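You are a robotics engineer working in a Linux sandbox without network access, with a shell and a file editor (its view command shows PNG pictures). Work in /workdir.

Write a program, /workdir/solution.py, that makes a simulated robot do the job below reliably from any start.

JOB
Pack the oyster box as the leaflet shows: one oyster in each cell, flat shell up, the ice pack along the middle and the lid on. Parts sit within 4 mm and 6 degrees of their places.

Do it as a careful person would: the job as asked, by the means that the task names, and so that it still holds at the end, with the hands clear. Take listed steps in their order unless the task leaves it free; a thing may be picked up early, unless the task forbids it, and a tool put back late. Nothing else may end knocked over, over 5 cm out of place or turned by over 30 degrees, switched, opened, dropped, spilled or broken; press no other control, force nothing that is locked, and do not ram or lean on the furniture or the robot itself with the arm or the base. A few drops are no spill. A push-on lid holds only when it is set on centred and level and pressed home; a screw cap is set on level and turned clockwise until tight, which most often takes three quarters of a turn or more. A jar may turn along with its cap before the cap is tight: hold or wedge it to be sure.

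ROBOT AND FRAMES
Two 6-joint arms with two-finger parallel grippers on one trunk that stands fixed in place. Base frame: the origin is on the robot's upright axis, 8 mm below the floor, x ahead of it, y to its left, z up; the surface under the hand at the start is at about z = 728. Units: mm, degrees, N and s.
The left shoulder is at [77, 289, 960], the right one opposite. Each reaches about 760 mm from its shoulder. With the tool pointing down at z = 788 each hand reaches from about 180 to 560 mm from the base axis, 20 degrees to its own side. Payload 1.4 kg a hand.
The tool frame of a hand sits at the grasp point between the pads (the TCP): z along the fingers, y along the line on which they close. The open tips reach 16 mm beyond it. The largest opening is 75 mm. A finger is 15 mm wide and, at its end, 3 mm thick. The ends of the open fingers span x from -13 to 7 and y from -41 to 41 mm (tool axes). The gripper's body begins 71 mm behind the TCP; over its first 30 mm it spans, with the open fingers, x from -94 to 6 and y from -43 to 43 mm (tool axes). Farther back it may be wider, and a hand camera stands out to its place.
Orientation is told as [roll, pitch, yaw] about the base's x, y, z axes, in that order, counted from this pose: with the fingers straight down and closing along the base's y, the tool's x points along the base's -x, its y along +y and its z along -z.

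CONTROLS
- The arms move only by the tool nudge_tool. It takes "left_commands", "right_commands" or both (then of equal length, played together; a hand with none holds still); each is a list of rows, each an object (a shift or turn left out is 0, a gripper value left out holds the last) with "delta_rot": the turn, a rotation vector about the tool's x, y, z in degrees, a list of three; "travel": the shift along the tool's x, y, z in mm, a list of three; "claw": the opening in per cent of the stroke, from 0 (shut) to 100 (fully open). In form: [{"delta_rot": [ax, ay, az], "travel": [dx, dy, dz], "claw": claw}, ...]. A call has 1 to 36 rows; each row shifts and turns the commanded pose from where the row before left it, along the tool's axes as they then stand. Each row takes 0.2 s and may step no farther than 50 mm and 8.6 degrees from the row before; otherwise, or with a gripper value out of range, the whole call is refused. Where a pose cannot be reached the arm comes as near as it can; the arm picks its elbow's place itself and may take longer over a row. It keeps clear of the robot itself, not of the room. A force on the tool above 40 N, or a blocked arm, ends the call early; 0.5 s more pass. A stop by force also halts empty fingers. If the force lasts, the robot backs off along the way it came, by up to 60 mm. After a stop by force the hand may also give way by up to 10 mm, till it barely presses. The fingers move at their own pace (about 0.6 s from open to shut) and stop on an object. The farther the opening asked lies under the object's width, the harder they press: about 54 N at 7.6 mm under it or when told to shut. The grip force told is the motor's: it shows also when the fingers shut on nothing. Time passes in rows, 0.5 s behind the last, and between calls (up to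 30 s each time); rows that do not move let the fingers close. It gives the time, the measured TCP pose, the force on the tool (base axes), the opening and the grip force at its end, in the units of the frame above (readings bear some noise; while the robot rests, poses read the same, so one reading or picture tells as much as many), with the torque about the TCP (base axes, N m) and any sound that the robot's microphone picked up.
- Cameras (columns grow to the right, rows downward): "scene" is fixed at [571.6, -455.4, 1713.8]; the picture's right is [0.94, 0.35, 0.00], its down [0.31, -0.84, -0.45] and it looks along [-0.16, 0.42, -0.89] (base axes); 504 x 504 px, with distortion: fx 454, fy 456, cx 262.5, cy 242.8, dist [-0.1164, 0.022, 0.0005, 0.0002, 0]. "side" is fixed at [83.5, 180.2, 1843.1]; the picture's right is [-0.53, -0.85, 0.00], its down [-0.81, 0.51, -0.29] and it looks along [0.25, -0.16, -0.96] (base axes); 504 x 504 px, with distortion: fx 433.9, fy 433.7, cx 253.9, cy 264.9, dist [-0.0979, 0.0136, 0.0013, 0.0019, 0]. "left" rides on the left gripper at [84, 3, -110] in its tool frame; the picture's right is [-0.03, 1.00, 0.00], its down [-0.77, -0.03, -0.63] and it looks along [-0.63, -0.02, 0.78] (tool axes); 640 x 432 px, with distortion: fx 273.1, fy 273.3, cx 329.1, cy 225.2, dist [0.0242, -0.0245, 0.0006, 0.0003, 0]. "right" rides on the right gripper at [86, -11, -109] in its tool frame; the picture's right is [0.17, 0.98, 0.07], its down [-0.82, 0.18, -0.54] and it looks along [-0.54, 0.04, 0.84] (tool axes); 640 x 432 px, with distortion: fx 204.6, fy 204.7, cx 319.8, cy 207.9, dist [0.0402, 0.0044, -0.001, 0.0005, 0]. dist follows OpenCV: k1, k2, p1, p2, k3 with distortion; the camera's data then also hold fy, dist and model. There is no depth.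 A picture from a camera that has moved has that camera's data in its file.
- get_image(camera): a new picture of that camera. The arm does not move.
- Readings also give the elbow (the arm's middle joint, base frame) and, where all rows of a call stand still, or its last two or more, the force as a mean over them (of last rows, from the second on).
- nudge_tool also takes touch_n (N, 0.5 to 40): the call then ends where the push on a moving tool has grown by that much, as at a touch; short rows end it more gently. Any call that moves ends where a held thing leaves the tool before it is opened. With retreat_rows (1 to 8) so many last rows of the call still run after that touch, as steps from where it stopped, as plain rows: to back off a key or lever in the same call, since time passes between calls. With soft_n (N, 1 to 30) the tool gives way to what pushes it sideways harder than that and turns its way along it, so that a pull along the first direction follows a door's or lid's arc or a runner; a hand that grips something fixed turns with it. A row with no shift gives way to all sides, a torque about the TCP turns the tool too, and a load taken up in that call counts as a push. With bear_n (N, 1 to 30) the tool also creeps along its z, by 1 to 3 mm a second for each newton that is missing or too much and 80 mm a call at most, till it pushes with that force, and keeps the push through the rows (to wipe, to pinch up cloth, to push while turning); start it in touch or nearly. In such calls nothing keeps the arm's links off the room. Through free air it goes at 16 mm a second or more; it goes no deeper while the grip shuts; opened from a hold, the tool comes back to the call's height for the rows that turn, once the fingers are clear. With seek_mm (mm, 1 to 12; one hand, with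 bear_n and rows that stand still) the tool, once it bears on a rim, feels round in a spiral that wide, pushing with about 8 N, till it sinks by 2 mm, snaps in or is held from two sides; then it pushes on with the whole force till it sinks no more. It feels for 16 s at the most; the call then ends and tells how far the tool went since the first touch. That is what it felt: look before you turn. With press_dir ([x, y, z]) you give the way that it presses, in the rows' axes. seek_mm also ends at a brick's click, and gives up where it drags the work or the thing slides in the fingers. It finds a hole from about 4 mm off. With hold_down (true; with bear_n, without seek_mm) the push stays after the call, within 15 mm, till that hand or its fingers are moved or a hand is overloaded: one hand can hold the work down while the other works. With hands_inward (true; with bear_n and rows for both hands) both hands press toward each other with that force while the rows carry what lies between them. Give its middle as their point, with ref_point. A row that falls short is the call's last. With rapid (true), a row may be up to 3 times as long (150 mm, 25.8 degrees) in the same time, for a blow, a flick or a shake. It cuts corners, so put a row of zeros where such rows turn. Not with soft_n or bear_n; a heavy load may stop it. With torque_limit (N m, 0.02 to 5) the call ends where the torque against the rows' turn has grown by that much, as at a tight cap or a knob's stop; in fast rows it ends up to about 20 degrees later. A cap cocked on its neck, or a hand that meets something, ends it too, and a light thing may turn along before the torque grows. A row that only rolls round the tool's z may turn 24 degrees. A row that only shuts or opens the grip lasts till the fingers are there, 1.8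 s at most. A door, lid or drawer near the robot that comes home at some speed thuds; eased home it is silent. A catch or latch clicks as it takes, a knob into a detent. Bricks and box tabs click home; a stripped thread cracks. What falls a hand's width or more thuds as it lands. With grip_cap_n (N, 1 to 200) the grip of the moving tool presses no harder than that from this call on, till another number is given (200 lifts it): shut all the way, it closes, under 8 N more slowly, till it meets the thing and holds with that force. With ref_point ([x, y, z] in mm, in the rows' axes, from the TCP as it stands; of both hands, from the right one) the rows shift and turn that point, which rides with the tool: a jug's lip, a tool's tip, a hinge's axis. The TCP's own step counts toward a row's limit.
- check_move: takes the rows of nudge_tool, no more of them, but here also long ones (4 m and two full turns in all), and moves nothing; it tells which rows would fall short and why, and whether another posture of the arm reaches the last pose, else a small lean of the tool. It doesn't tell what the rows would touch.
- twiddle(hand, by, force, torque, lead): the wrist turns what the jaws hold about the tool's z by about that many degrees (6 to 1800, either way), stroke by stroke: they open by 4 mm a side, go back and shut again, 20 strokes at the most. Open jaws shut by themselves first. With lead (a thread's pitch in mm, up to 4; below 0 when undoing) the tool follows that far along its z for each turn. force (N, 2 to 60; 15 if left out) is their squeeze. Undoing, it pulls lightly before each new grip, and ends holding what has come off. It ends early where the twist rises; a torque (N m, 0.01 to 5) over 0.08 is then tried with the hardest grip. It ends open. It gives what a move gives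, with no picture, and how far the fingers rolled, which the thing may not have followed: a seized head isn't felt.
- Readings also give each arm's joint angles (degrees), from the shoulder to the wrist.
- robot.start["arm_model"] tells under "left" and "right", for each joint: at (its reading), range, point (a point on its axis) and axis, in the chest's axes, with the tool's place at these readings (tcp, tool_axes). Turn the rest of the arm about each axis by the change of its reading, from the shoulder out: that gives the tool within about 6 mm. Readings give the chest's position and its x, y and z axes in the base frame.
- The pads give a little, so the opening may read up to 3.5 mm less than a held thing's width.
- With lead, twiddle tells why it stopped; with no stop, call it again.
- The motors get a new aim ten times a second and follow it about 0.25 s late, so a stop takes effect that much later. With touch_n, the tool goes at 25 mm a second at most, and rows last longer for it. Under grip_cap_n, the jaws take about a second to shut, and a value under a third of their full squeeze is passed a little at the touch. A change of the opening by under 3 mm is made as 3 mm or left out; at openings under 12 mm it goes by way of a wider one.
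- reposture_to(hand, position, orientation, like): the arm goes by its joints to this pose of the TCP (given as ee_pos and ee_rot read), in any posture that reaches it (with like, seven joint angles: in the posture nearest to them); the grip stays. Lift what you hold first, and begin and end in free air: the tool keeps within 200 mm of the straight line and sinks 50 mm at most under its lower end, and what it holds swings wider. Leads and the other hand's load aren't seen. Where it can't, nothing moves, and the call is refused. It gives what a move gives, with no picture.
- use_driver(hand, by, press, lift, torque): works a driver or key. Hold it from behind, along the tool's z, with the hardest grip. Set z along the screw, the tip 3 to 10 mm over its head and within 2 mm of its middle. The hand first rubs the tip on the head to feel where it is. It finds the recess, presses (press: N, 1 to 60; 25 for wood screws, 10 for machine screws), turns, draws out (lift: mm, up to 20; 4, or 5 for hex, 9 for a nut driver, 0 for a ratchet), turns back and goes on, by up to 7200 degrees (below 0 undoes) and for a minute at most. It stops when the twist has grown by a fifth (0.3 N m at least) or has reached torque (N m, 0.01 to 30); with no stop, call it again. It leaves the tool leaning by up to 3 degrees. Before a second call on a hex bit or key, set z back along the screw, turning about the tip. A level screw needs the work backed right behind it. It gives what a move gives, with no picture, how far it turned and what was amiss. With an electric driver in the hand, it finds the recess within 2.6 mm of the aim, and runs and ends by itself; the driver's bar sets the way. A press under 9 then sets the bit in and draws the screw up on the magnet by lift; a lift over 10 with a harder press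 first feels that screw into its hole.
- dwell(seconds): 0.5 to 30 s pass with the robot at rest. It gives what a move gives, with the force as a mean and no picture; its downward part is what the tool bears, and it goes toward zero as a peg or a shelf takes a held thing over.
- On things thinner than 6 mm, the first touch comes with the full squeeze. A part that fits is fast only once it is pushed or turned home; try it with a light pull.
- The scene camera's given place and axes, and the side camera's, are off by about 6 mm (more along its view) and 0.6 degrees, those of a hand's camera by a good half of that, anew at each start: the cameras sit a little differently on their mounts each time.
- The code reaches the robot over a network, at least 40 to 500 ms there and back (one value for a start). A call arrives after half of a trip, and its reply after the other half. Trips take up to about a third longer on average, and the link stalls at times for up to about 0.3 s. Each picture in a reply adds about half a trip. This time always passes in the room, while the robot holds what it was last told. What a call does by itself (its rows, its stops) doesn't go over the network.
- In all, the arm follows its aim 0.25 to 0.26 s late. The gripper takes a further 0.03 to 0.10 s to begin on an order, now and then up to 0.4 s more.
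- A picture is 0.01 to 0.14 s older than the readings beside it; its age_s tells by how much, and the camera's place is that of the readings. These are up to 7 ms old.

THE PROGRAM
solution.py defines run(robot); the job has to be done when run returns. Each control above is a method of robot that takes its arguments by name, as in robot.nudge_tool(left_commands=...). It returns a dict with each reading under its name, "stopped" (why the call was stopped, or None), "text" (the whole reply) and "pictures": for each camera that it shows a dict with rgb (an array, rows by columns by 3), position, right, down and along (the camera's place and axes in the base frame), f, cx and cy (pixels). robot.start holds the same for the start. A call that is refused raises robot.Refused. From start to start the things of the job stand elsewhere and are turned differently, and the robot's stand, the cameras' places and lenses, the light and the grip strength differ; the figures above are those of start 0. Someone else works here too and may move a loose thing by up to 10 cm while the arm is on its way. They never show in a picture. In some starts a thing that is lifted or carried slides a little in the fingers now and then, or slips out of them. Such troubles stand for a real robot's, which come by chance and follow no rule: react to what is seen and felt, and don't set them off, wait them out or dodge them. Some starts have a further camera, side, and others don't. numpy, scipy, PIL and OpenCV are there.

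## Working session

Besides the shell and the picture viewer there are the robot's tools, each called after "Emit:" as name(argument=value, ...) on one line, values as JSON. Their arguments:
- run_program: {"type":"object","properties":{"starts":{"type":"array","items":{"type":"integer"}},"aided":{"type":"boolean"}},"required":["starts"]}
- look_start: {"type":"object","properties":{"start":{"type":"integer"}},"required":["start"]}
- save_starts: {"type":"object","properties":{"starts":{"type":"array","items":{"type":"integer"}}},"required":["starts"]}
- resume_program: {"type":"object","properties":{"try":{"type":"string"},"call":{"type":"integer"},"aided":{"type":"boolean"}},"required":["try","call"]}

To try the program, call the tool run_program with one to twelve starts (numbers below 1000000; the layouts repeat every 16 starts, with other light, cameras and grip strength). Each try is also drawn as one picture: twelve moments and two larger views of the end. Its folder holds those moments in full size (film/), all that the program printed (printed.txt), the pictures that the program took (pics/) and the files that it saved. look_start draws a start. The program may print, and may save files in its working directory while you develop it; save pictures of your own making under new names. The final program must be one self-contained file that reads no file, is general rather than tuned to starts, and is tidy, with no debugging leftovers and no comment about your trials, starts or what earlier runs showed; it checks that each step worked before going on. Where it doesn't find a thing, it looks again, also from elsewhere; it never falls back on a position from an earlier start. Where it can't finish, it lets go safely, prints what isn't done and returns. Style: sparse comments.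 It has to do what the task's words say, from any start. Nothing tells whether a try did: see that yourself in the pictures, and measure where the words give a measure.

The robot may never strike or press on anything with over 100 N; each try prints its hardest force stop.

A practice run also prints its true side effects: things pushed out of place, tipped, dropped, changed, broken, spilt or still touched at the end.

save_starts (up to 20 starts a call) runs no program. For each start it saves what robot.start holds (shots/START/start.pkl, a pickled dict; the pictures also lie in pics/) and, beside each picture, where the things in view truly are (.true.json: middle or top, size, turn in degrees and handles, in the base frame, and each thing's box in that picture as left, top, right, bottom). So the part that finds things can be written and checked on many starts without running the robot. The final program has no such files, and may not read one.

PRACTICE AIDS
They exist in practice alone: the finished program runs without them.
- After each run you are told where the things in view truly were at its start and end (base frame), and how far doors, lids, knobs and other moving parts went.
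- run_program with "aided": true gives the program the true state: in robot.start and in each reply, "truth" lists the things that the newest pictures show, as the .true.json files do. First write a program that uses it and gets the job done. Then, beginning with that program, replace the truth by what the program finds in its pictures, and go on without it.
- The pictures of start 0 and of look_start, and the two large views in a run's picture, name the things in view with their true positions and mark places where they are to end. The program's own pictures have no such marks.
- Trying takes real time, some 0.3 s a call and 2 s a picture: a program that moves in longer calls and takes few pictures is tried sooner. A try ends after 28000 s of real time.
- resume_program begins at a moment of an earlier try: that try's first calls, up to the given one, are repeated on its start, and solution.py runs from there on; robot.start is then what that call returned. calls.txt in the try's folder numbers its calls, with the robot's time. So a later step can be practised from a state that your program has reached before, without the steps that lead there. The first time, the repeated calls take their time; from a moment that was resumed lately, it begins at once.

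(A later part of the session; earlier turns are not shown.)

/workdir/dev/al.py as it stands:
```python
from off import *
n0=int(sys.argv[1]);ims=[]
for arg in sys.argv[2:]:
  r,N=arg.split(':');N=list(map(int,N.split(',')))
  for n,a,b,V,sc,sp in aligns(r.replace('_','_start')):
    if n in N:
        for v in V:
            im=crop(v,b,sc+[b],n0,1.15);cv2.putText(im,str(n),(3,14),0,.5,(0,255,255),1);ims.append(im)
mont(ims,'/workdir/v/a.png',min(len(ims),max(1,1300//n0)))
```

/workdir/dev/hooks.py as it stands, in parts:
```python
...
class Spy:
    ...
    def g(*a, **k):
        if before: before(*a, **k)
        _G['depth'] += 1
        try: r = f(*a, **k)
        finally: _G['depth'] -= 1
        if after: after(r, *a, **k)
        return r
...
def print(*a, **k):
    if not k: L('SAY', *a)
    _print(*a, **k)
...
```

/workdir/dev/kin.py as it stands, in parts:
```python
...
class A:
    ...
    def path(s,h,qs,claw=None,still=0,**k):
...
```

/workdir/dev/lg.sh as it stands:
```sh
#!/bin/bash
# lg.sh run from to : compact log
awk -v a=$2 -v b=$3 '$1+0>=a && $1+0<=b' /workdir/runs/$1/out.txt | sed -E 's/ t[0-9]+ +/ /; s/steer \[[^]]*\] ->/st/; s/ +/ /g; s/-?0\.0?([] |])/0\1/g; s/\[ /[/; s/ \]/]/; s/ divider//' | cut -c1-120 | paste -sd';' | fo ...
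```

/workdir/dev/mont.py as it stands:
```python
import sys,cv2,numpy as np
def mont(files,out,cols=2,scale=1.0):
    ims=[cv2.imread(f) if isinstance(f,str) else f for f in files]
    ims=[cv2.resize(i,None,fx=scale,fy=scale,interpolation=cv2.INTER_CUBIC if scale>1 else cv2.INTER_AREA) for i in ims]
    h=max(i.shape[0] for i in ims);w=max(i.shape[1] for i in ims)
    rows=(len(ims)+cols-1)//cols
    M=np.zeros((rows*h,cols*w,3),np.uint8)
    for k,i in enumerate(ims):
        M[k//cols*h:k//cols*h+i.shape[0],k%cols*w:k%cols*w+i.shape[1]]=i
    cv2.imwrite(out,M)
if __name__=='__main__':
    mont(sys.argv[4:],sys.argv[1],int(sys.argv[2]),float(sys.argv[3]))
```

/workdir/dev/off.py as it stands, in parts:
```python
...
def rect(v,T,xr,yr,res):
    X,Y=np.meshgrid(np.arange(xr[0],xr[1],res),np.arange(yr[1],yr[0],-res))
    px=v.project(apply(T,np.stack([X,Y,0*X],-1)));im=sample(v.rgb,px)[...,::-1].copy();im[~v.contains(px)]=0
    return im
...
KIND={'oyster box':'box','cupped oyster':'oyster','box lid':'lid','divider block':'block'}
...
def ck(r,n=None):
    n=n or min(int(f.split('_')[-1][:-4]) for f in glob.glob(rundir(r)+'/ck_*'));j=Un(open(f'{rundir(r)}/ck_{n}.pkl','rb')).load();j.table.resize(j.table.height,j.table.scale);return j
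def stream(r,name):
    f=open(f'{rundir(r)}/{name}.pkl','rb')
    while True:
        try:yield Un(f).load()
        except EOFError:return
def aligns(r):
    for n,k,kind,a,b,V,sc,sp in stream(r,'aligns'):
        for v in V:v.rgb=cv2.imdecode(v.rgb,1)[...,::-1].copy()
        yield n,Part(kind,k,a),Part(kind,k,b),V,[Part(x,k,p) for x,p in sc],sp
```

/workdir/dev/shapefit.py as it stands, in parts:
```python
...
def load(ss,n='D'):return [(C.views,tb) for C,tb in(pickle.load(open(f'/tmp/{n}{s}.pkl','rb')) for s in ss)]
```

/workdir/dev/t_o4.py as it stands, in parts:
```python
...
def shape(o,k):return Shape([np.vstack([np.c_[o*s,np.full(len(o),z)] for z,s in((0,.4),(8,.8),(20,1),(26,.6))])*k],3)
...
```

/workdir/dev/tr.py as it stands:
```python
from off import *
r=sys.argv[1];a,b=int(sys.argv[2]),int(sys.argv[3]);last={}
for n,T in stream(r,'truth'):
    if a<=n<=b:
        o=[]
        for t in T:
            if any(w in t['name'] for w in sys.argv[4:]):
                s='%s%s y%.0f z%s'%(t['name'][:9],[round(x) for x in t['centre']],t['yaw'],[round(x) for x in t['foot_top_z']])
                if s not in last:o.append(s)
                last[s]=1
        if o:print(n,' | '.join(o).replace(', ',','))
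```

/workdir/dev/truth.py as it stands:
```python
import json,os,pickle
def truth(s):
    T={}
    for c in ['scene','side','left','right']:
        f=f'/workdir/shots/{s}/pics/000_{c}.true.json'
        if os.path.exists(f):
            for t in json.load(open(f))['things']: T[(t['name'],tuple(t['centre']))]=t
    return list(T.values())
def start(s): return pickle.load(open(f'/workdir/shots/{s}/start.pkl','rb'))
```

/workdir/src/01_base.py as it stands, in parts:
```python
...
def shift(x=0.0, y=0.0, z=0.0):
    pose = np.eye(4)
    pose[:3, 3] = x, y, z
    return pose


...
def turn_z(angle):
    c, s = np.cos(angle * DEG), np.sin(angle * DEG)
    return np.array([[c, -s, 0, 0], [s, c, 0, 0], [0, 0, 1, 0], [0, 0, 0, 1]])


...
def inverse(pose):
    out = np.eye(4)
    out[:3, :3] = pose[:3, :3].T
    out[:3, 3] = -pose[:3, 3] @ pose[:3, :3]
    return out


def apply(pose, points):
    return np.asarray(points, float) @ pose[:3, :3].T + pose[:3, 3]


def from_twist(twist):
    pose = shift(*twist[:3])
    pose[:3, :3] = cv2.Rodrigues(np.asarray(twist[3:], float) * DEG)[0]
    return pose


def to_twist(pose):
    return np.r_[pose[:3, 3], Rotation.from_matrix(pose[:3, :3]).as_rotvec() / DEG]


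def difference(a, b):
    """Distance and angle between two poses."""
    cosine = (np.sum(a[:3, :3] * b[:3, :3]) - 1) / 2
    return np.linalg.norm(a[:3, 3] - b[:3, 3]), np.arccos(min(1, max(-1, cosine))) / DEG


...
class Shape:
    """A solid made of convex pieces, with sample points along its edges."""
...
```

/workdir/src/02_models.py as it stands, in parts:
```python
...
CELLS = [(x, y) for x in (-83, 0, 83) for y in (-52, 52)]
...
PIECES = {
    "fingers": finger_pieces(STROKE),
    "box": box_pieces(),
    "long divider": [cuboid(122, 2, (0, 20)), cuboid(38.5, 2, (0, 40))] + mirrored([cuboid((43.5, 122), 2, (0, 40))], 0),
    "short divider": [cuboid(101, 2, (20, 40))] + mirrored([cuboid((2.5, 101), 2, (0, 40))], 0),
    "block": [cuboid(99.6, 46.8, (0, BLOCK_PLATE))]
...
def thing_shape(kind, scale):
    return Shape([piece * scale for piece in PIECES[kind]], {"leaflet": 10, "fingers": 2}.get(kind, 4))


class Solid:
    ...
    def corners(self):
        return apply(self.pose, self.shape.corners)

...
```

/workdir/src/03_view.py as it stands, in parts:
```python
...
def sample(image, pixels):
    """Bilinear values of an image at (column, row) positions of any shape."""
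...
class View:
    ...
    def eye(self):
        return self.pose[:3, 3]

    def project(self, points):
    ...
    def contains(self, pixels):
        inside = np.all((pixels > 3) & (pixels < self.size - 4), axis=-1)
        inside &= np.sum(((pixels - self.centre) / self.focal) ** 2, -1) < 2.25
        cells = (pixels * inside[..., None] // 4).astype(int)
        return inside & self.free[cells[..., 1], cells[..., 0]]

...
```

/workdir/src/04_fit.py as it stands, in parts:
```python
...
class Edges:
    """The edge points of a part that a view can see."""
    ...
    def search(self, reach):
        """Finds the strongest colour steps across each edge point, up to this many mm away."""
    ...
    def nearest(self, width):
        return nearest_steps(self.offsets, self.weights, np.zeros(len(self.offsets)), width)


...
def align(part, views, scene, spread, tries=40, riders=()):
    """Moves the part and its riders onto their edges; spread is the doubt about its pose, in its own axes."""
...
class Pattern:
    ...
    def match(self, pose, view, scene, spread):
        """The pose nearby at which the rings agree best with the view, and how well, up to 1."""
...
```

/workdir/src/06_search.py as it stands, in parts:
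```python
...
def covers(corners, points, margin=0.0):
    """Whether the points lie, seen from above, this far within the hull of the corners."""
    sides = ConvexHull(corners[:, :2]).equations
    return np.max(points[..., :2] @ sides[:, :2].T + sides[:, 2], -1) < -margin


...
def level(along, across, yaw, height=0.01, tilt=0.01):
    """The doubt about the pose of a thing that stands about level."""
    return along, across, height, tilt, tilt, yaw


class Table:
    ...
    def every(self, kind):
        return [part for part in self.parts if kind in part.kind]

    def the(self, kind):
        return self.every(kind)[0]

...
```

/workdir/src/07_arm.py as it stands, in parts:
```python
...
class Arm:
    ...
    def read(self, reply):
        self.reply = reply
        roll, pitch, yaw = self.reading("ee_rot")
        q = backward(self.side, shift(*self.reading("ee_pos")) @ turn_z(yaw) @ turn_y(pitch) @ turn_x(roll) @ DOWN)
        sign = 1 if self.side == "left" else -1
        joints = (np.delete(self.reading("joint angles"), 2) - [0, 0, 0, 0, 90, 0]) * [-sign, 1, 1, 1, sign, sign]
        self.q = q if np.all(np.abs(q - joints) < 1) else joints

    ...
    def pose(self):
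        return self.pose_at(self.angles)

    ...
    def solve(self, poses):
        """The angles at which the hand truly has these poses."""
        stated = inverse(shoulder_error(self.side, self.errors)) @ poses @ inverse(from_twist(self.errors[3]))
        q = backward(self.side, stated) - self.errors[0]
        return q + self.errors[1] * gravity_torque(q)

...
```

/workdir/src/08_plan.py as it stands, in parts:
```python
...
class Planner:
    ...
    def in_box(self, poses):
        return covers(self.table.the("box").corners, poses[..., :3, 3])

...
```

```bash
cd /workdir/dev && export OMP_NUM_THREADS=1 OPENBLAS_NUM_THREADS=1 && cat > pl.py <<'EOF'
"""placements: grasp, gaps, believed and true offsets"""
from off import *
import re
kind=sys.argv[1]
for d in sum([sorted(glob.glob(f'/workdir/runs/{r}*')) for r in sys.argv[2:]],[]):
    Ls=open(d+'/out.txt').read().split('\n');T=dict(stream(os.path.basename(d),'truth'));print(os.path.basename(d))
    for i,l in enumerate(Ls):
        m=re.match(r'(\d+) t\d+ +GRIP (\w+) '+kind+r' \[(.*?)\] (.*) to \[(.*?)\]',l)
        if not m:continue
        j=next((k for k in range(i+1,len(Ls)) if 'GRIP' in Ls[k] or 'END' in Ls[k]),len(Ls));seg=Ls[i:j]
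        h=[k for k,x in enumerate(seg) if ' height ' in x]
        if not h:continue
        aft=seg[h[-1]:];al=[x for x in aft if re.search('align#\d+ '+kind,x)]
        if not al:continue
        n=int(al[0].split()[0]);g=np.array(m[5].split(),float);fr=np.array(m[3].split(),float)
        tt=T.get(n,[])+T.get(n-1,[]);b=[t for t in tt if t['name']=='oyster box'];o=[t for t in tt if KIND.get(t['name'],t['name'])==kind]
        if not b or not o:continue
        b=b[0];B=shift(*b['centre'])@turn_z(b['yaw']);s=(b['size'][0]+b['size'][1])/474
        if np.linalg.norm(g[:2]-B[:2,3])>130:continue
        o=min(o,key=lambda t:np.linalg.norm(np.array(t['centre'][:2])-g[:2]));O=shift(*o['centre'])@turn_z(o['yaw']-90*(kind=='oyster'))
        G=min((B@shift(x*s,y*s)@turn_z(a) for x,y in(CELLS if kind=='oyster' else[(0,0)]) for a in(0,90,180,270)),key=lambda G:sum(difference(G,O)))
        e=to_twist(inverse(G)@O)[[0,1,5]]
        held=re.search(r'gap 0.0 -> ([\d.]+)','\n'.join(seg))[1];gaps=re.findall(r'gap ([\d.]+) -> ([\d.]+)','\n'.join(aft))
        gaps=[x for x in gaps if x[0]!='75.0']
        c=np.array(re.search(r'\[(.*)\]',al[0])[1].split(),float)[[0,1,5]]
        print(n,m[2][0],'re' if np.linalg.norm(fr-g)<25 else '  ','out' if abs((inverse(B)@G)[0,3])>10 else 'mid',m[4][4:],'h'+seg[h[-1]].split()[-1],'open',' '.join('%.1f'%(float(y)-float(held)) for x,y in gaps),'chg %.0f %.0f %.0f'%tuple(c),'true %.0f %.0f %.0f'%tuple(e))
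EOF
python3 pl.py oyster 017_start33 017_start36 017_start37 018 2>&1 | grep -v Warn
```

```text
  aft=seg[h[-1]:];al=[x for x in aft if re.search('align#\d+ '+kind,x)]
017_start33
228 r    out p0 r4 h-0.3 open 3.9 chg 1 2 -1 true 0 3 0
251 r    out p-20 r4 h-1.6 open 3.6 chg 1 2 0 true 1 2 -2
275 r    mid p-15 r0 h-0.9 open 4.8 chg -1 -2 -0 true -3 -3 -2
295 l re mid p-5 r0 h0.6 open 4.8 chg -2 2 1 true -3 0 0
316 l re mid p-5 r0 h-0.4 open 4.8 chg -5 2 -0 true -6 -1 -1
337 l re mid p-5 r0 h1.4 open 4.8 chg -0 2 -0 true -1 2 -1
359 l    out p-5 r-4 h3.7 open 4.2 chg -2 2 1 true -2 1 1
405 l    out p-15 r8 h-2.2 open 4.8 chg -3 6 1 true -4 2 -1
426 l re out p-15 r8 h-0.4 open 4.8 chg -2 3 -0 true -1 3 -1
450 l re out p-15 r8 h0.7 open 4.8 chg -2 2 0 true -1 2 -1
473 r    mid p-35 r-4 h0.7 open 3.9 chg -1 -0 -1 true 2 3 0
017_start36
311 l    mid p-10 r0 h-0.3 open 3.8 chg 0 1 -0 true 0 2 0
331 r    out p-15 r4 h-0.3 open 4.1 chg 0 -0 1 true 2 1 1
352 r    mid p-25 r0 h-0.0 open 4.8 chg 2 -0 2 true 3 -0 2
381 l    out p-25 r-8 h5.8 open 4.1 chg -1 -0 -0 true -8 5 2
420 l    out p0 r4 h1.7 open 3.6 chg -3 -2 -1 true -8 -3 1
440 l re out p-5 r4 h-0.4 open 4.1 chg 1 -2 1 true -7 -1 3
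486 l    out p0 r-4 h-0.3 open 4.1 chg 0 2 -0 true 0 1 -1
544 l    out p-10 r4 h2.5 open 4.1 chg 4 -2 0 true 5 -0 -2
570 l re out p-0 r-4 h1.6 open 4.1 chg 1 -0 -0 true -0 1 -2
017_start37
190 l    out p0 r4 h1.8 open 4.8 chg -1 2 -4 true -3 1 -4
208 l re out p-5 r4 h-1.1 open 4.8 chg 0 -0 -0 true 1 1 1
249 l    mid p-5 r0 h0.1 open 5.0 chg -1 0 -0 true 0 2 1
269 l    out p-15 r-4 h1.9 open 4.8 chg 1 -2 -0 true 0 1 0
329 l    out p-5 r4 h0.8 open 4.8 chg -0 0 0 true -1 0 1
370 l    out p-0 r-4 h1.1 open 4.8 chg -0 -1 0 true -1 -1 1
412 l    mid p0 r0 h1.5 open 4.1 chg 2 -0 0 true -1 -0 -1
018_start38
210 r    out p-10 r4 h1.8 open 4.3 chg 1 2 1 true -2 3 0
231 l re out p-5 r-4 h-0.4 open 4.3 chg -2 -0 -1 true 0 2 -1
288 l    out p0 r4 h3.7 open 4.3 chg -2 -2 -2 true -2 -1 -1
307 l re out p-5 r4 h1.8 open 5.1 chg -2 -2 1 true 1 0 1
343 l    mid p0 r0 h5.1 open 5.1 chg 4 -0 0 true 8 3 1
365 l re mid p-5 r0 h0.7 open 3.9 chg 0 0 -1 true -1 2 0
434 l    out p0 r-4 h0.4 open 3.5 1.2 chg -1 5 -1 true 0 6 1
568 l    out p-5 r-4 h1.0 open 3.9 chg 3 1 1 true 4 -1 2
591 l re out p0 r4 h0.9 open 5.1 chg -3 -2 2 true -2 -1 4
612 r    mid p-20 r-4 h-0.5 open 5.1 chg 2 2 -3 true 1 2 -3
018_start39
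241 l    out p-5 r4 h1.7 open 4.2 chg 0 2 0 true -0 2 0
263 l    out p0 r4 h1.5 open 4.2 chg 0 -0 -0 true -1 1 0
286 l    mid p-15 r0 h1.4 open 4.2 chg -2 -1 1 true -4 -0 2
309 r    out p-25 r-4 h2.7 open 4.9 chg 3 -2 -2 true 2 -5 -4
353 l    out p-0 r-4 h-1.2 open 4.9 chg 1 -2 0 true -1 1 -2
387 r    mid p-30 r0 h5.0 open 4.2 chg 3 -0 -1 true 4 0 -2
431 l    out p-5 r-4 h2.1 open 4.2 chg 2 -0 -0 true 2 0 -2
018_start42
273 r    out p-10 r4 h0.6 open 5.1 chg 1 1 1 true 0 0 -2
294 r    mid p-15 r0 h-0.1 open 4.2 chg -1 -2 0 true 1 -1 -0
328 r    out p-20 r-8 h0.6 open 4.2 chg 2 -2 0 true 2 -2 -1
351 r re out p-20 r-8 h1.8 open 5.1 chg 2 -2 1 true 3 -4 -0
410 r    out p-20 r-8 h2.2 open 4.2 chg 0 -1 -0 true 2 -2 -1
435 r re out p-20 r-8 h1.7 open 4.2 chg -1 -1 0 true -0 -2 -0
462 l    mid p-25 r0 h-0.6 open 4.2 chg 2 1 -1 true 1 2 1
486 l    out p-10 r8 h3.9 open 4.8 chg -0 -0 0 true 0 -2 -4
531 l    out p0 r4 h2.3 open 3.9 chg 0 -3 -0 true -0 -3 -0
018_start43
235 r    out p-10 r-4 h-0.6 open 4.0 chg 2 -1 0 true 3 -1 2
254 r    mid p-15 r0 h0.2 open 4.0 chg 2 2 1 true 0 -1 3
275 r    mid p-35 r4 h0.8 open 4.0 chg 2 -2 0 true 5 -0 4
323 l    out p-25 r4 h0.7 open 4.0 chg 1 2 -1 true 0 1 1
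367 l    out p-20 r4 h2.8 open 4.0 chg 2 0 2 true 0 -1 1
```

```bash
cd /workdir/dev && export OMP_NUM_THREADS=1 OPENBLAS_NUM_THREADS=1 && ls ../runs/018_start39 | grep -v ck_ && cat > bt.py <<'EOF'
"""believed vs true offsets of things in the box, at the last checkpoint before the lid"""
from off import *
for d in sum([sorted(glob.glob(f'/workdir/runs/{r}*')) for r in sys.argv[1:]],[]):
    r=os.path.basename(d);TT=list(stream(r,'truth'));ns=sorted(int(f.split('_')[-1][:-4]) for f in glob.glob(d+'/ck_*'))
    for n in ns:
        j=ck(r,n)
        if 'oyster' not in j.left_to_do:break
    box=j.table.the('box');k=j.table.scale;out=[]
    for p in j.table.every('oyster'):
        if not j.planner.in_box(p.pose):continue
        es=[]
        for m,tt in TT:
            b=[t for t in tt if t['name']=='oyster box'];o=[t for t in tt if t['name']=='cupped oyster']
            if m<n-1 or not b or not o:continue
            b=b[0];B=shift(*b['centre'])@turn_z(b['yaw']);s=(b['size'][0]+b['size'][1])/474
            if B[:3,0]@box.pose[:3,0]<0:B=B@turn_z(180)
            rel=inverse(box.pose)@p.pose;c=min(((x,y,a) for x,y in CELLS for a in(90,-90)),key=lambda c:sum(difference(shift(c[0]*k,c[1]*k)@turn_z(c[2]),rel)))
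            be=to_twist(inverse(shift(c[0]*k,c[1]*k)@turn_z(c[2]))@rel)[[0,1,5]]
            for t in o:
                e=to_twist(inverse(B@shift(c[0]*s,c[1]*s)@turn_z(c[2]))@shift(*t['centre'])@turn_z(t['yaw']-90))[[0,1,5]]
                if np.hypot(*e[:2])<30:es.append(e);sz=t['size']
        if es:out.append('%.0f,%.0f,%.0f'%tuple(be)+'/%.1f,%.1f,%.0f'%tuple(np.median(es,0))+' L%.0f'%(max(sz)/s))
    print(r,'k%.3f/%.3f'%(k,s),' | '.join(out))
EOF
python3 bt.py 017_start33 017_start36 017_start37 017_start43 017_start45 018; python3 - <<'EOF'
from off import *
for n,T in stream('018_start39','truth'):
    o=[t for t in T if 'cupped' in t['name']]
    if o:print(o[0]);break
EOF
```

```text
aligns.pkl
calls.txt
film
film.png
follow.pkl
out.txt
pics
printed.txt
solution.py
texts.txt
truth.pkl
views.pkl
017_start33 k1.060/1.051 -1,2,0/-0.5,2.1,-1 L82 | -1,2,-1/1.7,2.8,0 L82 | -2,2,0/-1.5,2.0,-1 L82 | 0,3,0/0.6,2.0,-2 L82 | -1,0,0/-2.3,0.8,1 L82 | 1,2,-1/0.4,2.2,0 L82
017_start36 k1.001/0.996 1,-1,1/-6.0,-1.2,3 L82 | 1,1,0/-0.3,1.2,-2 L82 | 0,1,-1/0.2,-0.2,-2 L82 | 0,1,-0/0.4,0.6,-1 L82 | 1,1,0/0.3,-1.4,0 L82 | 2,0,2/2.8,-2.3,2 L82
017_start37 k0.933/0.935 -1,0,0/-1.1,-0.4,-1 L82 | -0,0,0/-1.1,0.4,1 L82 | -0,-1,-1/0.1,-0.0,0 L82 | -2,-0,0/-1.0,-1.1,1 L82 | -1,1,-0/0.1,0.6,1 L82 | 2,1,-0/0.9,-0.1,1 L82
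017_start43 k1.023/1.017 2,-1,0/1.4,-0.7,2 L82 | 1,-0,2/-0.1,0.8,3 L82 | 2,1,0/1.3,1.1,0 L82 | 2,0,2/1.7,1.4,2 L82 | -1,-2,-1/0.1,-0.7,0 L82 | -2,2,-3/-2.9,3.0,-3 L82
017_start45 k0.948/0.949 0,1,-1/0.1,1.0,-1 L82 | -1,2,-0/-2.7,2.3,2 L82 | 1,1,1/0.4,0.1,2 L82 | -0,2,0/-1.3,2.4,-0 L82 | -3,-0,0/-4.4,0.3,1 L82 | 2,1,0/-0.3,0.8,3 L82
018_start38 k0.924/0.924 1,-9,5/1.5,-11.9,7 L82 | -3,-1,1/-2.3,-1.0,3 L82 | -0,-0,1/2.4,1.5,1 L82 | 0,2,-3/1.4,1.8,-3 L82 | -0,0,-1/-0.2,0.0,1 L82 | 0,2,-1/2.3,1.0,-1 L82
018_start39 k1.051/1.051 1,2,0/0.1,1.0,0 L82 | 0,0,-0/1.6,0.5,-2 L82 | 3,-1,-1/3.9,-0.9,-3 L82 | -1,1,-0/-1.6,-0.5,-1 L82 | 0,-1,0/1.3,-0.7,-3 L82 | -3,-0,1/-3.1,0.3,1 L82
018_start42 k0.934/0.935 0,-2,0/0.2,-1.6,-0 L82 | 0,1,1/0.9,0.8,-2 L82 | 1,1,-1/0.1,0.7,-0 L82 | 1,-3,0/-0.8,-4.0,-4 L82 | 1,-2,0/-1.1,-2.2,-1 L82 | -1,-3,-0/-0.0,-3.5,-0 L82
018_start43 k1.023/1.017 1,-3,0/4.5,-0.1,4 L82 | 2,-1,1/2.8,-0.6,2 L82 | 1,-0,1/0.1,-0.8,1 L82 | 0,0,1/0.6,0.5,2 L82 | 1,1,-1/0.4,1.3,1 L82
{'name': 'cupped oyster', 'centre': [481.0, 4.0, 743.0], 'size': [54.0, 86.0, 28.0], 'yaw': -83.0, 'tilt': 0, 'foot_top_z': [729.0, 757.0]}
```

```bash
cd /workdir/dev && export OMP_NUM_THREADS=1 OPENBLAS_NUM_THREADS=1 && python3 - <<'EOF'
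from off import *
rows=[]
for r in('017_start36','018_start43','018_start39'):
    ims=[];seen=[]
    A=[a for a in aligns(r) if a[1].kind=='oyster']
    for k,(n,a,b,V,sc,sp) in enumerate(A):
        if len(V)==2 and sp[0]==4 and len(ims)<8:
            ims.append(rect(V[-1],b.pose,(-52,52),(-36,36),0.65))
            o=b.shape.corners[np.abs(b.shape.corners[:,2]-20*b.scale)<1]
            for p in o:cv2.circle(ims[-1],(int((p[0]+52)/.65),int((36-p[1])/.65)),1,(0,255,0),-1)
            ims[-1]=rect(V[-1],b.pose@shift(z=20*b.scale),(-52,52),(-36,36),0.65)
            for p in o:cv2.circle(ims[-1],(int((p[0]+52)/.65+.5),int((36-p[1])/.65+.5)),1,(0,255,0),-1)
            cv2.putText(ims[-1],str(n),(2,12),0,.4,(0,0,255))
    ims+=[ims[0]*0]*(8-len(ims));rows.append(np.hstack(ims))
cv2.imwrite('../v/a.png',np.vstack(rows))
EOF
```

```text
(no output)
```

View /workdir/v/a.png

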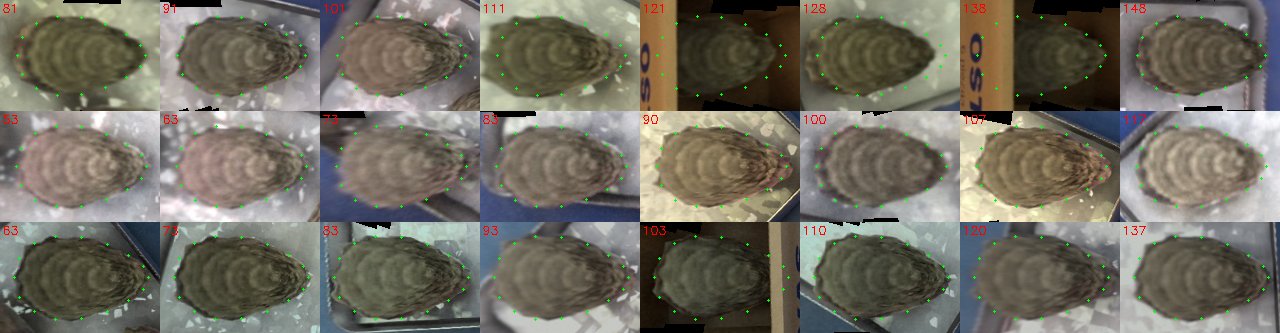

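```bash
cd /workdir/dev && export OMP_NUM_THREADS=1 OPENBLAS_NUM_THREADS=1 && cat > oy1.py <<'EOF'
from off import *
D=[]
for d in sorted(glob.glob('/workdir/runs/01[78]*')):
    r=os.path.basename(d);j=ck(r)
    for n,a,b,V,sc,sp in aligns(r):
        if a.kind=='oyster' and len(V)==2 and sp[0]==4 and not covers([p for p in sc if p.kind=='box'][0].corners,b.middle):
            for v in V:
                p=copy(b);f=align(p,[v],sc,level(4,3,3))
                if f.share>.85:D.append([r,n,v,p,sc])
print(len(D));pickle.dump(D,open('/tmp/oy.pkl','wb'))
EOF
python3 oy1.py; cat > oy2.py <<'EOF'
from off import *
D=pickle.load(open('/tmp/oy.pkl','rb'))
sh=thing_shape('oyster',1.0)
G=np.dstack(np.meshgrid(np.arange(-46,47,1.),np.arange(-30,31,1.),indexing='ij'));roof=sh.planes[sh.planes[:,2]>.1]
H=np.maximum(np.min(-(G@roof[:,:2].T+roof[:,3])/roof[:,2],-1),20);H=H*0+23;IN=covers(sh.corners,G,2.5)
P=[d[3].pose.copy() for d in D];gray=[np.log(d[2].rgb.mean(2).astype(np.float32)+10) for d in D]
def rel(i,pose,H,m=None):
    v=D[i][2];px=v.project(apply(pose,np.dstack([G,H])*D[i][3].scale))
    if m is None:m=(IN&v.contains(px)).astype(np.float32)
    bl=lambda a,w:cv2.GaussianBlur(a*m,(0,0),w)/(cv2.GaussianBlur(m,(0,0),w)+1e-6)
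    b=sample(gray[i],px);f=bl(b,.7)-bl(b,2.5);return m*f/np.sqrt(bl(f*f,4)+1e-4),m
def dirn(i):
    e=apply(inverse(P[i]),D[i][2].eye)-(0,0,22);return e[:2]/e[2],np.linalg.norm(e)/D[i][2].focal[0]
W=np.array([1/dirn(i)[1] for i in range(len(D))]);i0=min(range(len(D)),key=lambda i:dirn(i)[1]*(1+np.sum(dirn(i)[0]**2)))
T=rel(i0,P[i0],H)[0]
ncc=lambda a,b,m:(a*b*m).sum()/np.sqrt((a*a*m).sum()*(b*b*m).sum()+1e-9)
for it in range(9):
    S=[]
    for i in range(len(D)):
        if it<2:
            R,m=rel(i,P[i],H);c=cv2.matchTemplate(np.pad(R,8).astype(np.float32),T.astype(np.float32),cv2.TM_CCORR);k=np.unravel_index(c.argmax(),c.shape);P[i]=P[i]@shift(k[0]-8,k[1]-8)
        for _ in range(4):
            R,m=rel(i,P[i],H);e=np.r_[dirn(i)[0],1];B=np.array([[1,0,0,0,0,0],[0,1,0,0,0,0],[0,0,0,0,0,1],[*e,0,0,0]])*.3
            J=np.array([(rel(i,P[i]@from_twist(b),H,m)[0]-R).ravel() for b in B]).T;t=T*m*np.sqrt((R*R).sum()/(T*T*m).sum())
            x=np.linalg.solve(J.T@J+np.eye(4)*.5,J.T@(t-R).ravel());P[i]=P[i]@from_twist(1.4*x@B)
        R,m=rel(i,P[i],H);S.append((ncc(R,T,m),R,m))
    s=np.array([x[0] for x in S]);w=W*(s>(.35 if it<1 else .5))
    dz=np.arange(-3,3.1,.5);sc=[]
    for z in dz:
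        t=sum(w[i]*rel(i,P[i],H+z,S[i][2])[0] for i in range(len(D)) if w[i]);sc.append(cv2.GaussianBlur(t*t,(0,0),4 if it<5 else 2.5))
    sc=np.array(sc);sc=(sc/(sc.max(0)+1e-9))**20;u=(sc*dz[:,None,None]).sum(0)/(sc.sum(0)+1e-9);mi=IN.astype(float)
    H=cv2.GaussianBlur((H+u)*mi,(0,0),1.5)/(cv2.GaussianBlur(mi,(0,0),1.5)+1e-12)
    T=sum(w[i]*rel(i,P[i],H,S[i][2])[0] for i in range(len(D)))/(sum(w[i]*S[i][2] for i in range(len(D)))+1e-6)
    print(it,np.percentile(s,[5,25,50,75]))
E=np.array([to_twist(inverse(d[3].pose)@p) for d,p in zip(D,P)]);U=np.array([dirn(i)[0] for i in range(len(D))]);g=s>.55
print('mean',E[g].mean(0),'std',E[g].std(0));xy=E[:,:2]-E[:,2:3]*U
for a in(0,1):
    A=np.c_[np.ones(len(D)),U[:,a]];c=np.linalg.lstsq(A[g],xy[g,a])[0];print(a,c,(xy[g,a]-A[g]@c).std())
print(np.where(IN,H,0)[6::6,::-1][:,6:-5:6].T.round(0).astype(int))
pickle.dump((P,s,G,H,T),open('/tmp/oy2.pkl','wb'))
EOF
time python3 oy2.py
```

```text
182
0 [0.58 0.7  0.77 0.84]
1 [0.83 0.88 0.91 0.94]
2 [0.84 0.89 0.92 0.94]
3 [0.85 0.9  0.92 0.94]
4 [0.85 0.9  0.93 0.94]
5 [0.85 0.9  0.93 0.94]
6 [0.85 0.9  0.93 0.94]
7 [0.85 0.9  0.92 0.94]
8 [0.85 0.9  0.92 0.94]
mean [ 0.53  0.21 -1.72 -0.    0.    1.31] std [2.55 1.04 1.37 0.   0.   1.36]
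0 [ 1.3  -0.87] 0.9059035387635677
1 [ 0.24 -0.78] 0.37244355234802995
[[ 0  0  0  0  0  0  0  0  0  0  0  0  0  0  0]
 [ 0  0 22 22 22 22 23 23 22 22  0  0  0  0  0]
 [ 0 21 21 22 23 23 23 23 24 24 24 23  0  0  0]
 [ 0 21 22 22 23 23 24 24 24 24 24 25 23  0  0]
 [ 0 21 22 23 23 23 24 24 24 25 25 25 24 24  0]
 [ 0 21 22 22 23 23 24 24 24 24 24 24 23  0  0]
 [ 0 21 21 22 23 23 23 24 24 23 23 24  0  0  0]
 [ 0  0 21 21 21 23 23 23 24 22  0  0  0  0  0]
 [ 0  0  0  0  0  0  0  0  0  0  0  0  0  0  0]]
real	0m29.406s
user	0m29.213s
sys	0m0.176s
```

```bash
cd /workdir/dev && export OMP_NUM_THREADS=1 OPENBLAS_NUM_THREADS=1 && cat > oy3.py <<'EOF'
from off import *
from scipy.optimize import least_squares
D=pickle.load(open('/tmp/oy.pkl','rb'));P,s,G,H,T=pickle.load(open('/tmp/oy2.pkl','rb'))
sh=thing_shape('oyster',1.0);IN=covers(sh.corners,G,4)
# silhouette tangent planes in the pattern frame, from the edge finder
obs=[]
for i,d in enumerate(D):
    v,p=d[2],d[3];e=Edges(v,p,d[4]).search(4);o,w=e.nearest(3.5);k=e.outline&(w>.15)
    px=e.pixels[k]+o[k,None]*e.normals[k];obs.append((px,np.sqrt(w[k]*e.length[k])))
def model(q,n=16):
    a=np.arange(n)*2*np.pi/n;x0,L,Wd,c,d2=q[:5];o=np.c_[L*np.cos(a),Wd*np.sin(a)*(1-c*np.cos(a)+d2*np.cos(2*a))]
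    return np.vstack([np.c_[o*size+(x0+dx,0),z+sl*o[:,0]*size] for z,size,dx,sl in((0,.4,0,0),(8,q[5],q[6],0),(q[7],1,0,q[8]),(q[9],q[10],q[11],q[12]))])
def res(x):
    q,g=x[:13],x[13:];M=model(q);R=[];g4=from_twist([g[0],g[1],g[2],0,0,g[3]])
    for i,d in enumerate(D):
        px=d[2].project(apply(P[i],apply(g4,M*g[4])*d[3].scale));S=ConvexHull(px).equations
        R.append((obs[i][0]@S[:,:2].T+S[:,2]).max(1)*obs[i][1]*np.linalg.norm(d[2].eye-d[3].middle)/d[2].focal[0])
    S=ConvexHull(apply(g4,M*g[4])).equations;S=S[S[:,2]>.1];top=np.min(-(G[IN][::5]@S[:,:2].T+S[:,3])/S[:,2],-1)
    return np.r_[np.concatenate(R),2*(top-H[IN][::5]),300*(q[0]),300*(q[1]-41),300*q[4],2*q[6],3*q[11]]
x=np.r_[0,41.3,24.9,.28,0,.8,0,20,0,24,.5,0,.05,0,0,0,0,1.01]
r=least_squares(res,x,loss='soft_l1',x_scale=np.r_[1,1,1,.03,.03,.03,1,1,.03,1,.05,1,.03,1,1,1,1,.01],diff_step=None,max_nfev=25)
np.set_printoptions(precision=3);print(r.x,res(x).std(),r.fun.std());g=r.x[13:]
for name,M in(('old',PIECES['oyster'][0]),('new',model(r.x[:13]))):
    E=[];U=[]
    for i,d in enumerate(D):
        p=copy(d[3]);p.shape=Shape([M*p.scale]);align(p,[d[2]],d[4],level(4,3,3));E.append(to_twist(inverse(p.pose)@P[i]));e=apply(inverse(P[i]),d[2].eye)-(0,0,22);U.append(e[:2]/e[2])
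    E,U=np.array(E),np.array(U);xy=E[:,:2]-E[:,2:3]*U;print(name,'yaw',E[:,5].mean(),E[:,5].std(),np.ptp(M,axis=0))
    for a in(0,1):
        A=np.c_[np.ones(len(D)),U[:,a]];c=np.linalg.lstsq(A,xy[:,a])[0];print(a,c,(xy[:,a]-A@c).std(),np.abs(xy[:,a]-A@c).max())
ims=[]
for z in(10,15,18,21,24):
    a=[rect(d[2],p@np.diag([d[3].scale]*3+[1])@shift(z=z),(-52,52),(-36,36),.42).astype(float) for d,p in zip(D,P)];ims.append((sum(a)/sum(x>0 for x in a)*1.4).clip(0,255))
    for c in apply(from_twist([g[0],g[1],g[2],0,0,g[3]]),model(r.x[:13])[32:48]*g[4]):cv2.circle(ims[-1],(int((c[0]+52)/.42+.5),int((36-c[1])/.42+.5)),1,(0,255,0),-1)
cv2.imwrite('../v/a.png',np.hstack(ims))
EOF
time python3 oy3.py
```

```text
[ 0.    41.    24.504  0.301 -0.01   0.637  0.886 23.32   0.006 27.926  0.729 -0.013  0.056 -0.71  -0.269 -5.243 -1.41   1.03 ] 1.4926477228574975 0.9641595796102038
old yaw 1.2348393025593825 1.5252437515014456 [82.6   50.939 26.   ]
0 [ 1.357 -0.854] 1.0020843714924905 6.024290145639598
1 [ 0.235 -0.502] 0.4478802515391443 1.6860681771824952
new yaw 1.461195113839107 1.8352907076274927 [82.    50.818 29.597]
0 [ 1.078 -4.022] 1.612348553439225 8.681041919798492
1 [ 0.055 -3.488] 0.527268413430248 3.089870325111083[ WARN:0@15.961] global loadsave.cpp:1063 imwrite_ Unsupported depth image for selected encoder is fallbacked to CV_8U.

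real	0m16.167s
user	0m15.883s
sys	0m0.256s
```

View /workdir/v/a.png

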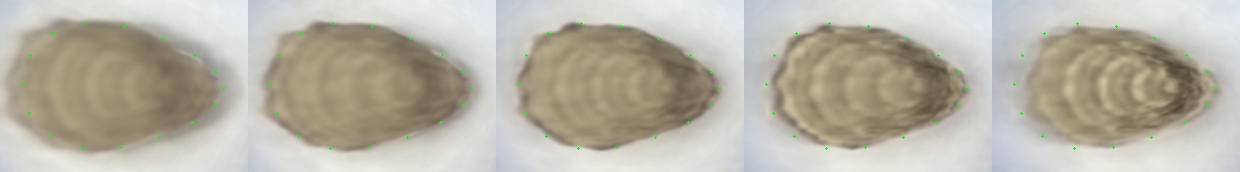

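```bash
cd /workdir/dev && export OMP_NUM_THREADS=1 OPENBLAS_NUM_THREADS=1 && cat > oy4.py <<'EOF'
from off import *
D=pickle.load(open('/tmp/oy.pkl','rb'));P,s,G,H,T=pickle.load(open('/tmp/oy2.pkl','rb'))
def model(rings,L=41,W=24.6,c=.3):
    a=np.arange(16)*np.pi/8;o=np.c_[L*np.cos(a),W*np.sin(a)*(1-c*np.cos(a))]
    return np.vstack([np.c_[o*size,z+sl*o[:,0]] for z,size,sl in rings])
top=[(19.7,1,0),(24.3,.73,.04)]
for name,M,dz in(('old',PIECES['oyster'][0],.01),('a',model([(0,.4,0),(4.5,.64,0)]+top),.01),('b',model([(0,.4,0),(8,.8,0)]+top),.01),('a z',model([(0,.4,0),(4.5,.64,0)]+top),2),('b z',model([(0,.4,0),(8,.8,0)]+top),2),('c z',model([(0,.4,0),(8,.8,0)]+top,41.6,25),2)):
    E=[];U=[];Z=[];F=[]
    for i,d in enumerate(D):
        p=copy(d[3]);p.shape=Shape([M*p.scale]);F.append(align(p,[d[2]],d[4],level(4,3,3,dz)).share);E.append(to_twist(inverse(p.pose)@P[i]));e=apply(inverse(P[i]),d[2].eye)-(0,0,22);U.append(e[:2]/e[2]);Z.append((p.pose-d[3].pose)[2,3])
    E,U=np.array(E),np.array(U);xy=E[:,:2]-E[:,2:3]*U;o=[name,'%.2f'%np.mean(F),'yaw %.1f %.2f'%(E[:,5].mean(),E[1::2,5].std()),'dz %.1f %.1f'%(np.mean(Z),np.std(Z))]
    for a in(0,1):
        A=np.c_[np.ones(len(D)),U[:,a]];c=np.linalg.lstsq(A,xy[:,a])[0];r=xy[:,a]-A@c;o+=[c,'sd far %.2f near %.2f max %.1f'%(r[::2].std(),r[1::2].std(),np.abs(r).max())]
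    print(*o)
print(np.percentile(U[:,0],[0,10,25,50,75,90,100]))
EOF
python3 oy4.py
```

```text
old 0.94 yaw 1.2 1.61 dz -0.0 0.0 [ 1.36 -0.85] sd far 1.00 near 1.00 max 6.0 [ 0.23 -0.5 ] sd far 0.47 near 0.43 max 1.7
a 0.94 yaw 1.3 1.65 dz -0.0 0.0 [ 0.31 -0.71] sd far 1.13 near 1.11 max 5.2 [ 0.18 -0.56] sd far 0.55 near 0.65 max 2.1
b 0.94 yaw 1.3 1.70 dz -0.0 0.0 [ 0.37 -0.42] sd far 1.08 near 1.11 max 5.3 [0.2  0.09] sd far 0.49 near 0.70 max 2.9
a z 0.95 yaw 1.5 1.48 dz 0.6 1.5 [ 0.33 -0.72] sd far 1.16 near 1.25 max 7.2 [ 0.21 -0.76] sd far 0.58 near 0.57 max 2.2
b z 0.94 yaw 1.5 1.54 dz 0.5 1.6 [ 0.42 -0.5 ] sd far 0.95 near 1.07 max 5.0 [0.23 0.04] sd far 0.53 near 0.57 max 2.1
c z 0.94 yaw 1.4 1.48 dz -0.7 1.3 [ 0.53 -0.67] sd far 0.97 near 1.10 max 5.8 [ 0.24 -0.34] sd far 0.47 near 0.50 max 2.0
[-1.31 -0.76 -0.31  0.58  0.86  1.18  1.83]
```

```bash
cd /workdir/dev && export OMP_NUM_THREADS=1 OPENBLAS_NUM_THREADS=1 && ./lg.sh 018_start42 183 250 | cut -c1-2300; python3 tr.py 018_start42 60 320 block "oyster box"; python3 al.py 300 018_42:47,51,79 018_39:161
```

```text
183 st [5.4 -0.9 14.2|0 -1.9 0];184 gap 75.0 -> 75.0 F 0;184 ck;184 MISFIT 0.00 short [0 0 0 0 0 0];184 MISFIT 0.00 short [0 0 0 0 0 0];184 GRIP left block [572. 248. 724.] x70 p-15 r0 to [648. 284. 724.];187 align#46 block 0.94 257 [-1. 2.4 0 0 0 0.3];188 st [0.6 -3.6 5.9|-0.1 -0.5 -0.5];189 align#47 block 0.77 518 [0 0.1 0 0 0 0];190 st [1.2 -2.8 5.1|-0.3 -0.6 -0.3];191 st [1.3 -3.8 4.2|-0.1 -0.6 -0.2];192 st [-0.9 -2.7 10.3|-0.1 -0.3 -0.5];193 st [-0.4 -1.7 10.2|-0.2 -0.2 -0.3];194 st [-0.3 -1.6 10.1|0 -0.3 -0.2];195 gap 0 -> 5.4 F 60;195 SAY Trying again: the block is not in the fingers.;195 ck;195 RECOVER block;196 gap 10.4 -> 10.2 F 0;197 st [-0.3 0.5 -3.3|-0.1 -0.2 0.1];203 align#48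 box 0.38 1456 [7.5 3.1 0 0 0 -0.1];203 SEARCH box [354. 152. 724.] 0.62 752;203 LOCATED box [354. 152. 724.];210 align#49 block 0.68 354 [-5.5 0.9 0 0 0 -0.9];210 LOCATED block [579. 249. 724.];210 GRIP left block [579. 249. 724.] x-70 p-20 r0 to [648. 284. 724.];214 align#50 block 0.71 219 [-7.4 0.7 0 0 0 -0.1];215 st [-2.1 -0.1 -2.4|-0.2 0 0.2];216 align#51 block 0.68 411 [-0.1 0.1 0 0 0 0.1];217 st [-0.3 -0.2 -1.9|-0.1 0.1 0];218 st [-0.1 0.9 9.7|0.3 -0.1 0.1];219 st [1.1 -0.7 9.7|0.2 -0.3 -0.1];220 st [1.2 0.6 9.6|0.3 -0.4 0.1];221 gap 0 -> 0 F 43;221 SAY Trying again: the block is not in the fingers.;221 ck;221 RECOVER block;222 gap 5.0 -> 6.0 F 0;223 st [-1.6 0.5 -5.2|0 0.2 0.1];231 align#52 box 0.23 1496 [-3.6 2.5 0 0 0 -1.3];231 SEARCH box [493. 94. 724.] 0.92 937;231 LOCATED box [493. 94. 724.];237 align#53 block 0.92 318 [-8.6 1.1 0 0 0 -0.3];237 LOCATED block [591. 267. 724.];237 GRIP left block [591. 267. 724.] x-70 p-20 r0 to [648. 284. 724.];241 align#54 block 0.95 214 [1.2 0.7 0 0 0 0.4];242 st [0.6 0.6 -1.2|-0.1 0.1 0];243 align#55 block 0.92 414 [0.2 0.2 0 0 0 0.2];244 st [0.6 -1.1 -0.1|-0.5 -0.2 -0.1];245 gap 0 -> 14.4 F 60;246 st [4.8 -0.9 2.1|0.6 -1.0 -0.5];247 gap 38.9 -> 39.3 F 0;248 st [4.2 0 6.0|0.2 -0.9 -0.1];249 st [0.9 -0.6 0.1|0.4 -0.4 0];250 gap 75.0 -> 75.0 F 0
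62 oyster bo[491,54,754] y-15 z[722,787]
67 divider b[658,284,732] y-102 z[722,742]
76 divider b[661,282,732] y-102 z[722,742]
85 oyster bo[489,54,754] y-15 z[722,787]
113 divider b[573,249,732] y-109 z[722,742]
136 oyster bo[489,55,754] y-15 z[722,787]
141 oyster bo[489,55,754] y-14 z[722,787]
159 divider b[574,248,732] y-109 z[722,742]
169 oyster bo[489,57,754] y-14 z[722,787]
174 oyster bo[490,57,754] y-14 z[722,787]
179 oyster bo[490,58,754] y-14 z[722,787]
187 oyster bo[490,61,754] y-14 z[722,787]
189 oyster bo[488,85,754] y-21 z[722,787] | divider b[579,259,732] y-110 z[722,742]
200 oyster bo[494,97,754] y-21 z[722,787] | divider b[586,270,732] y-111 z[722,742]
227 oyster bo[494,96,754] y-21 z[722,787] | divider b[589,267,732] y-111 z[722,742]
251 oyster bo[493,92,754] y-21 z[722,787] | divider b[650,282,732] y-103 z[722,742]
273 oyster bo[491,93,754] y-21 z[722,787]
294 oyster bo[492,92,754] y-21 z[722,787]
```

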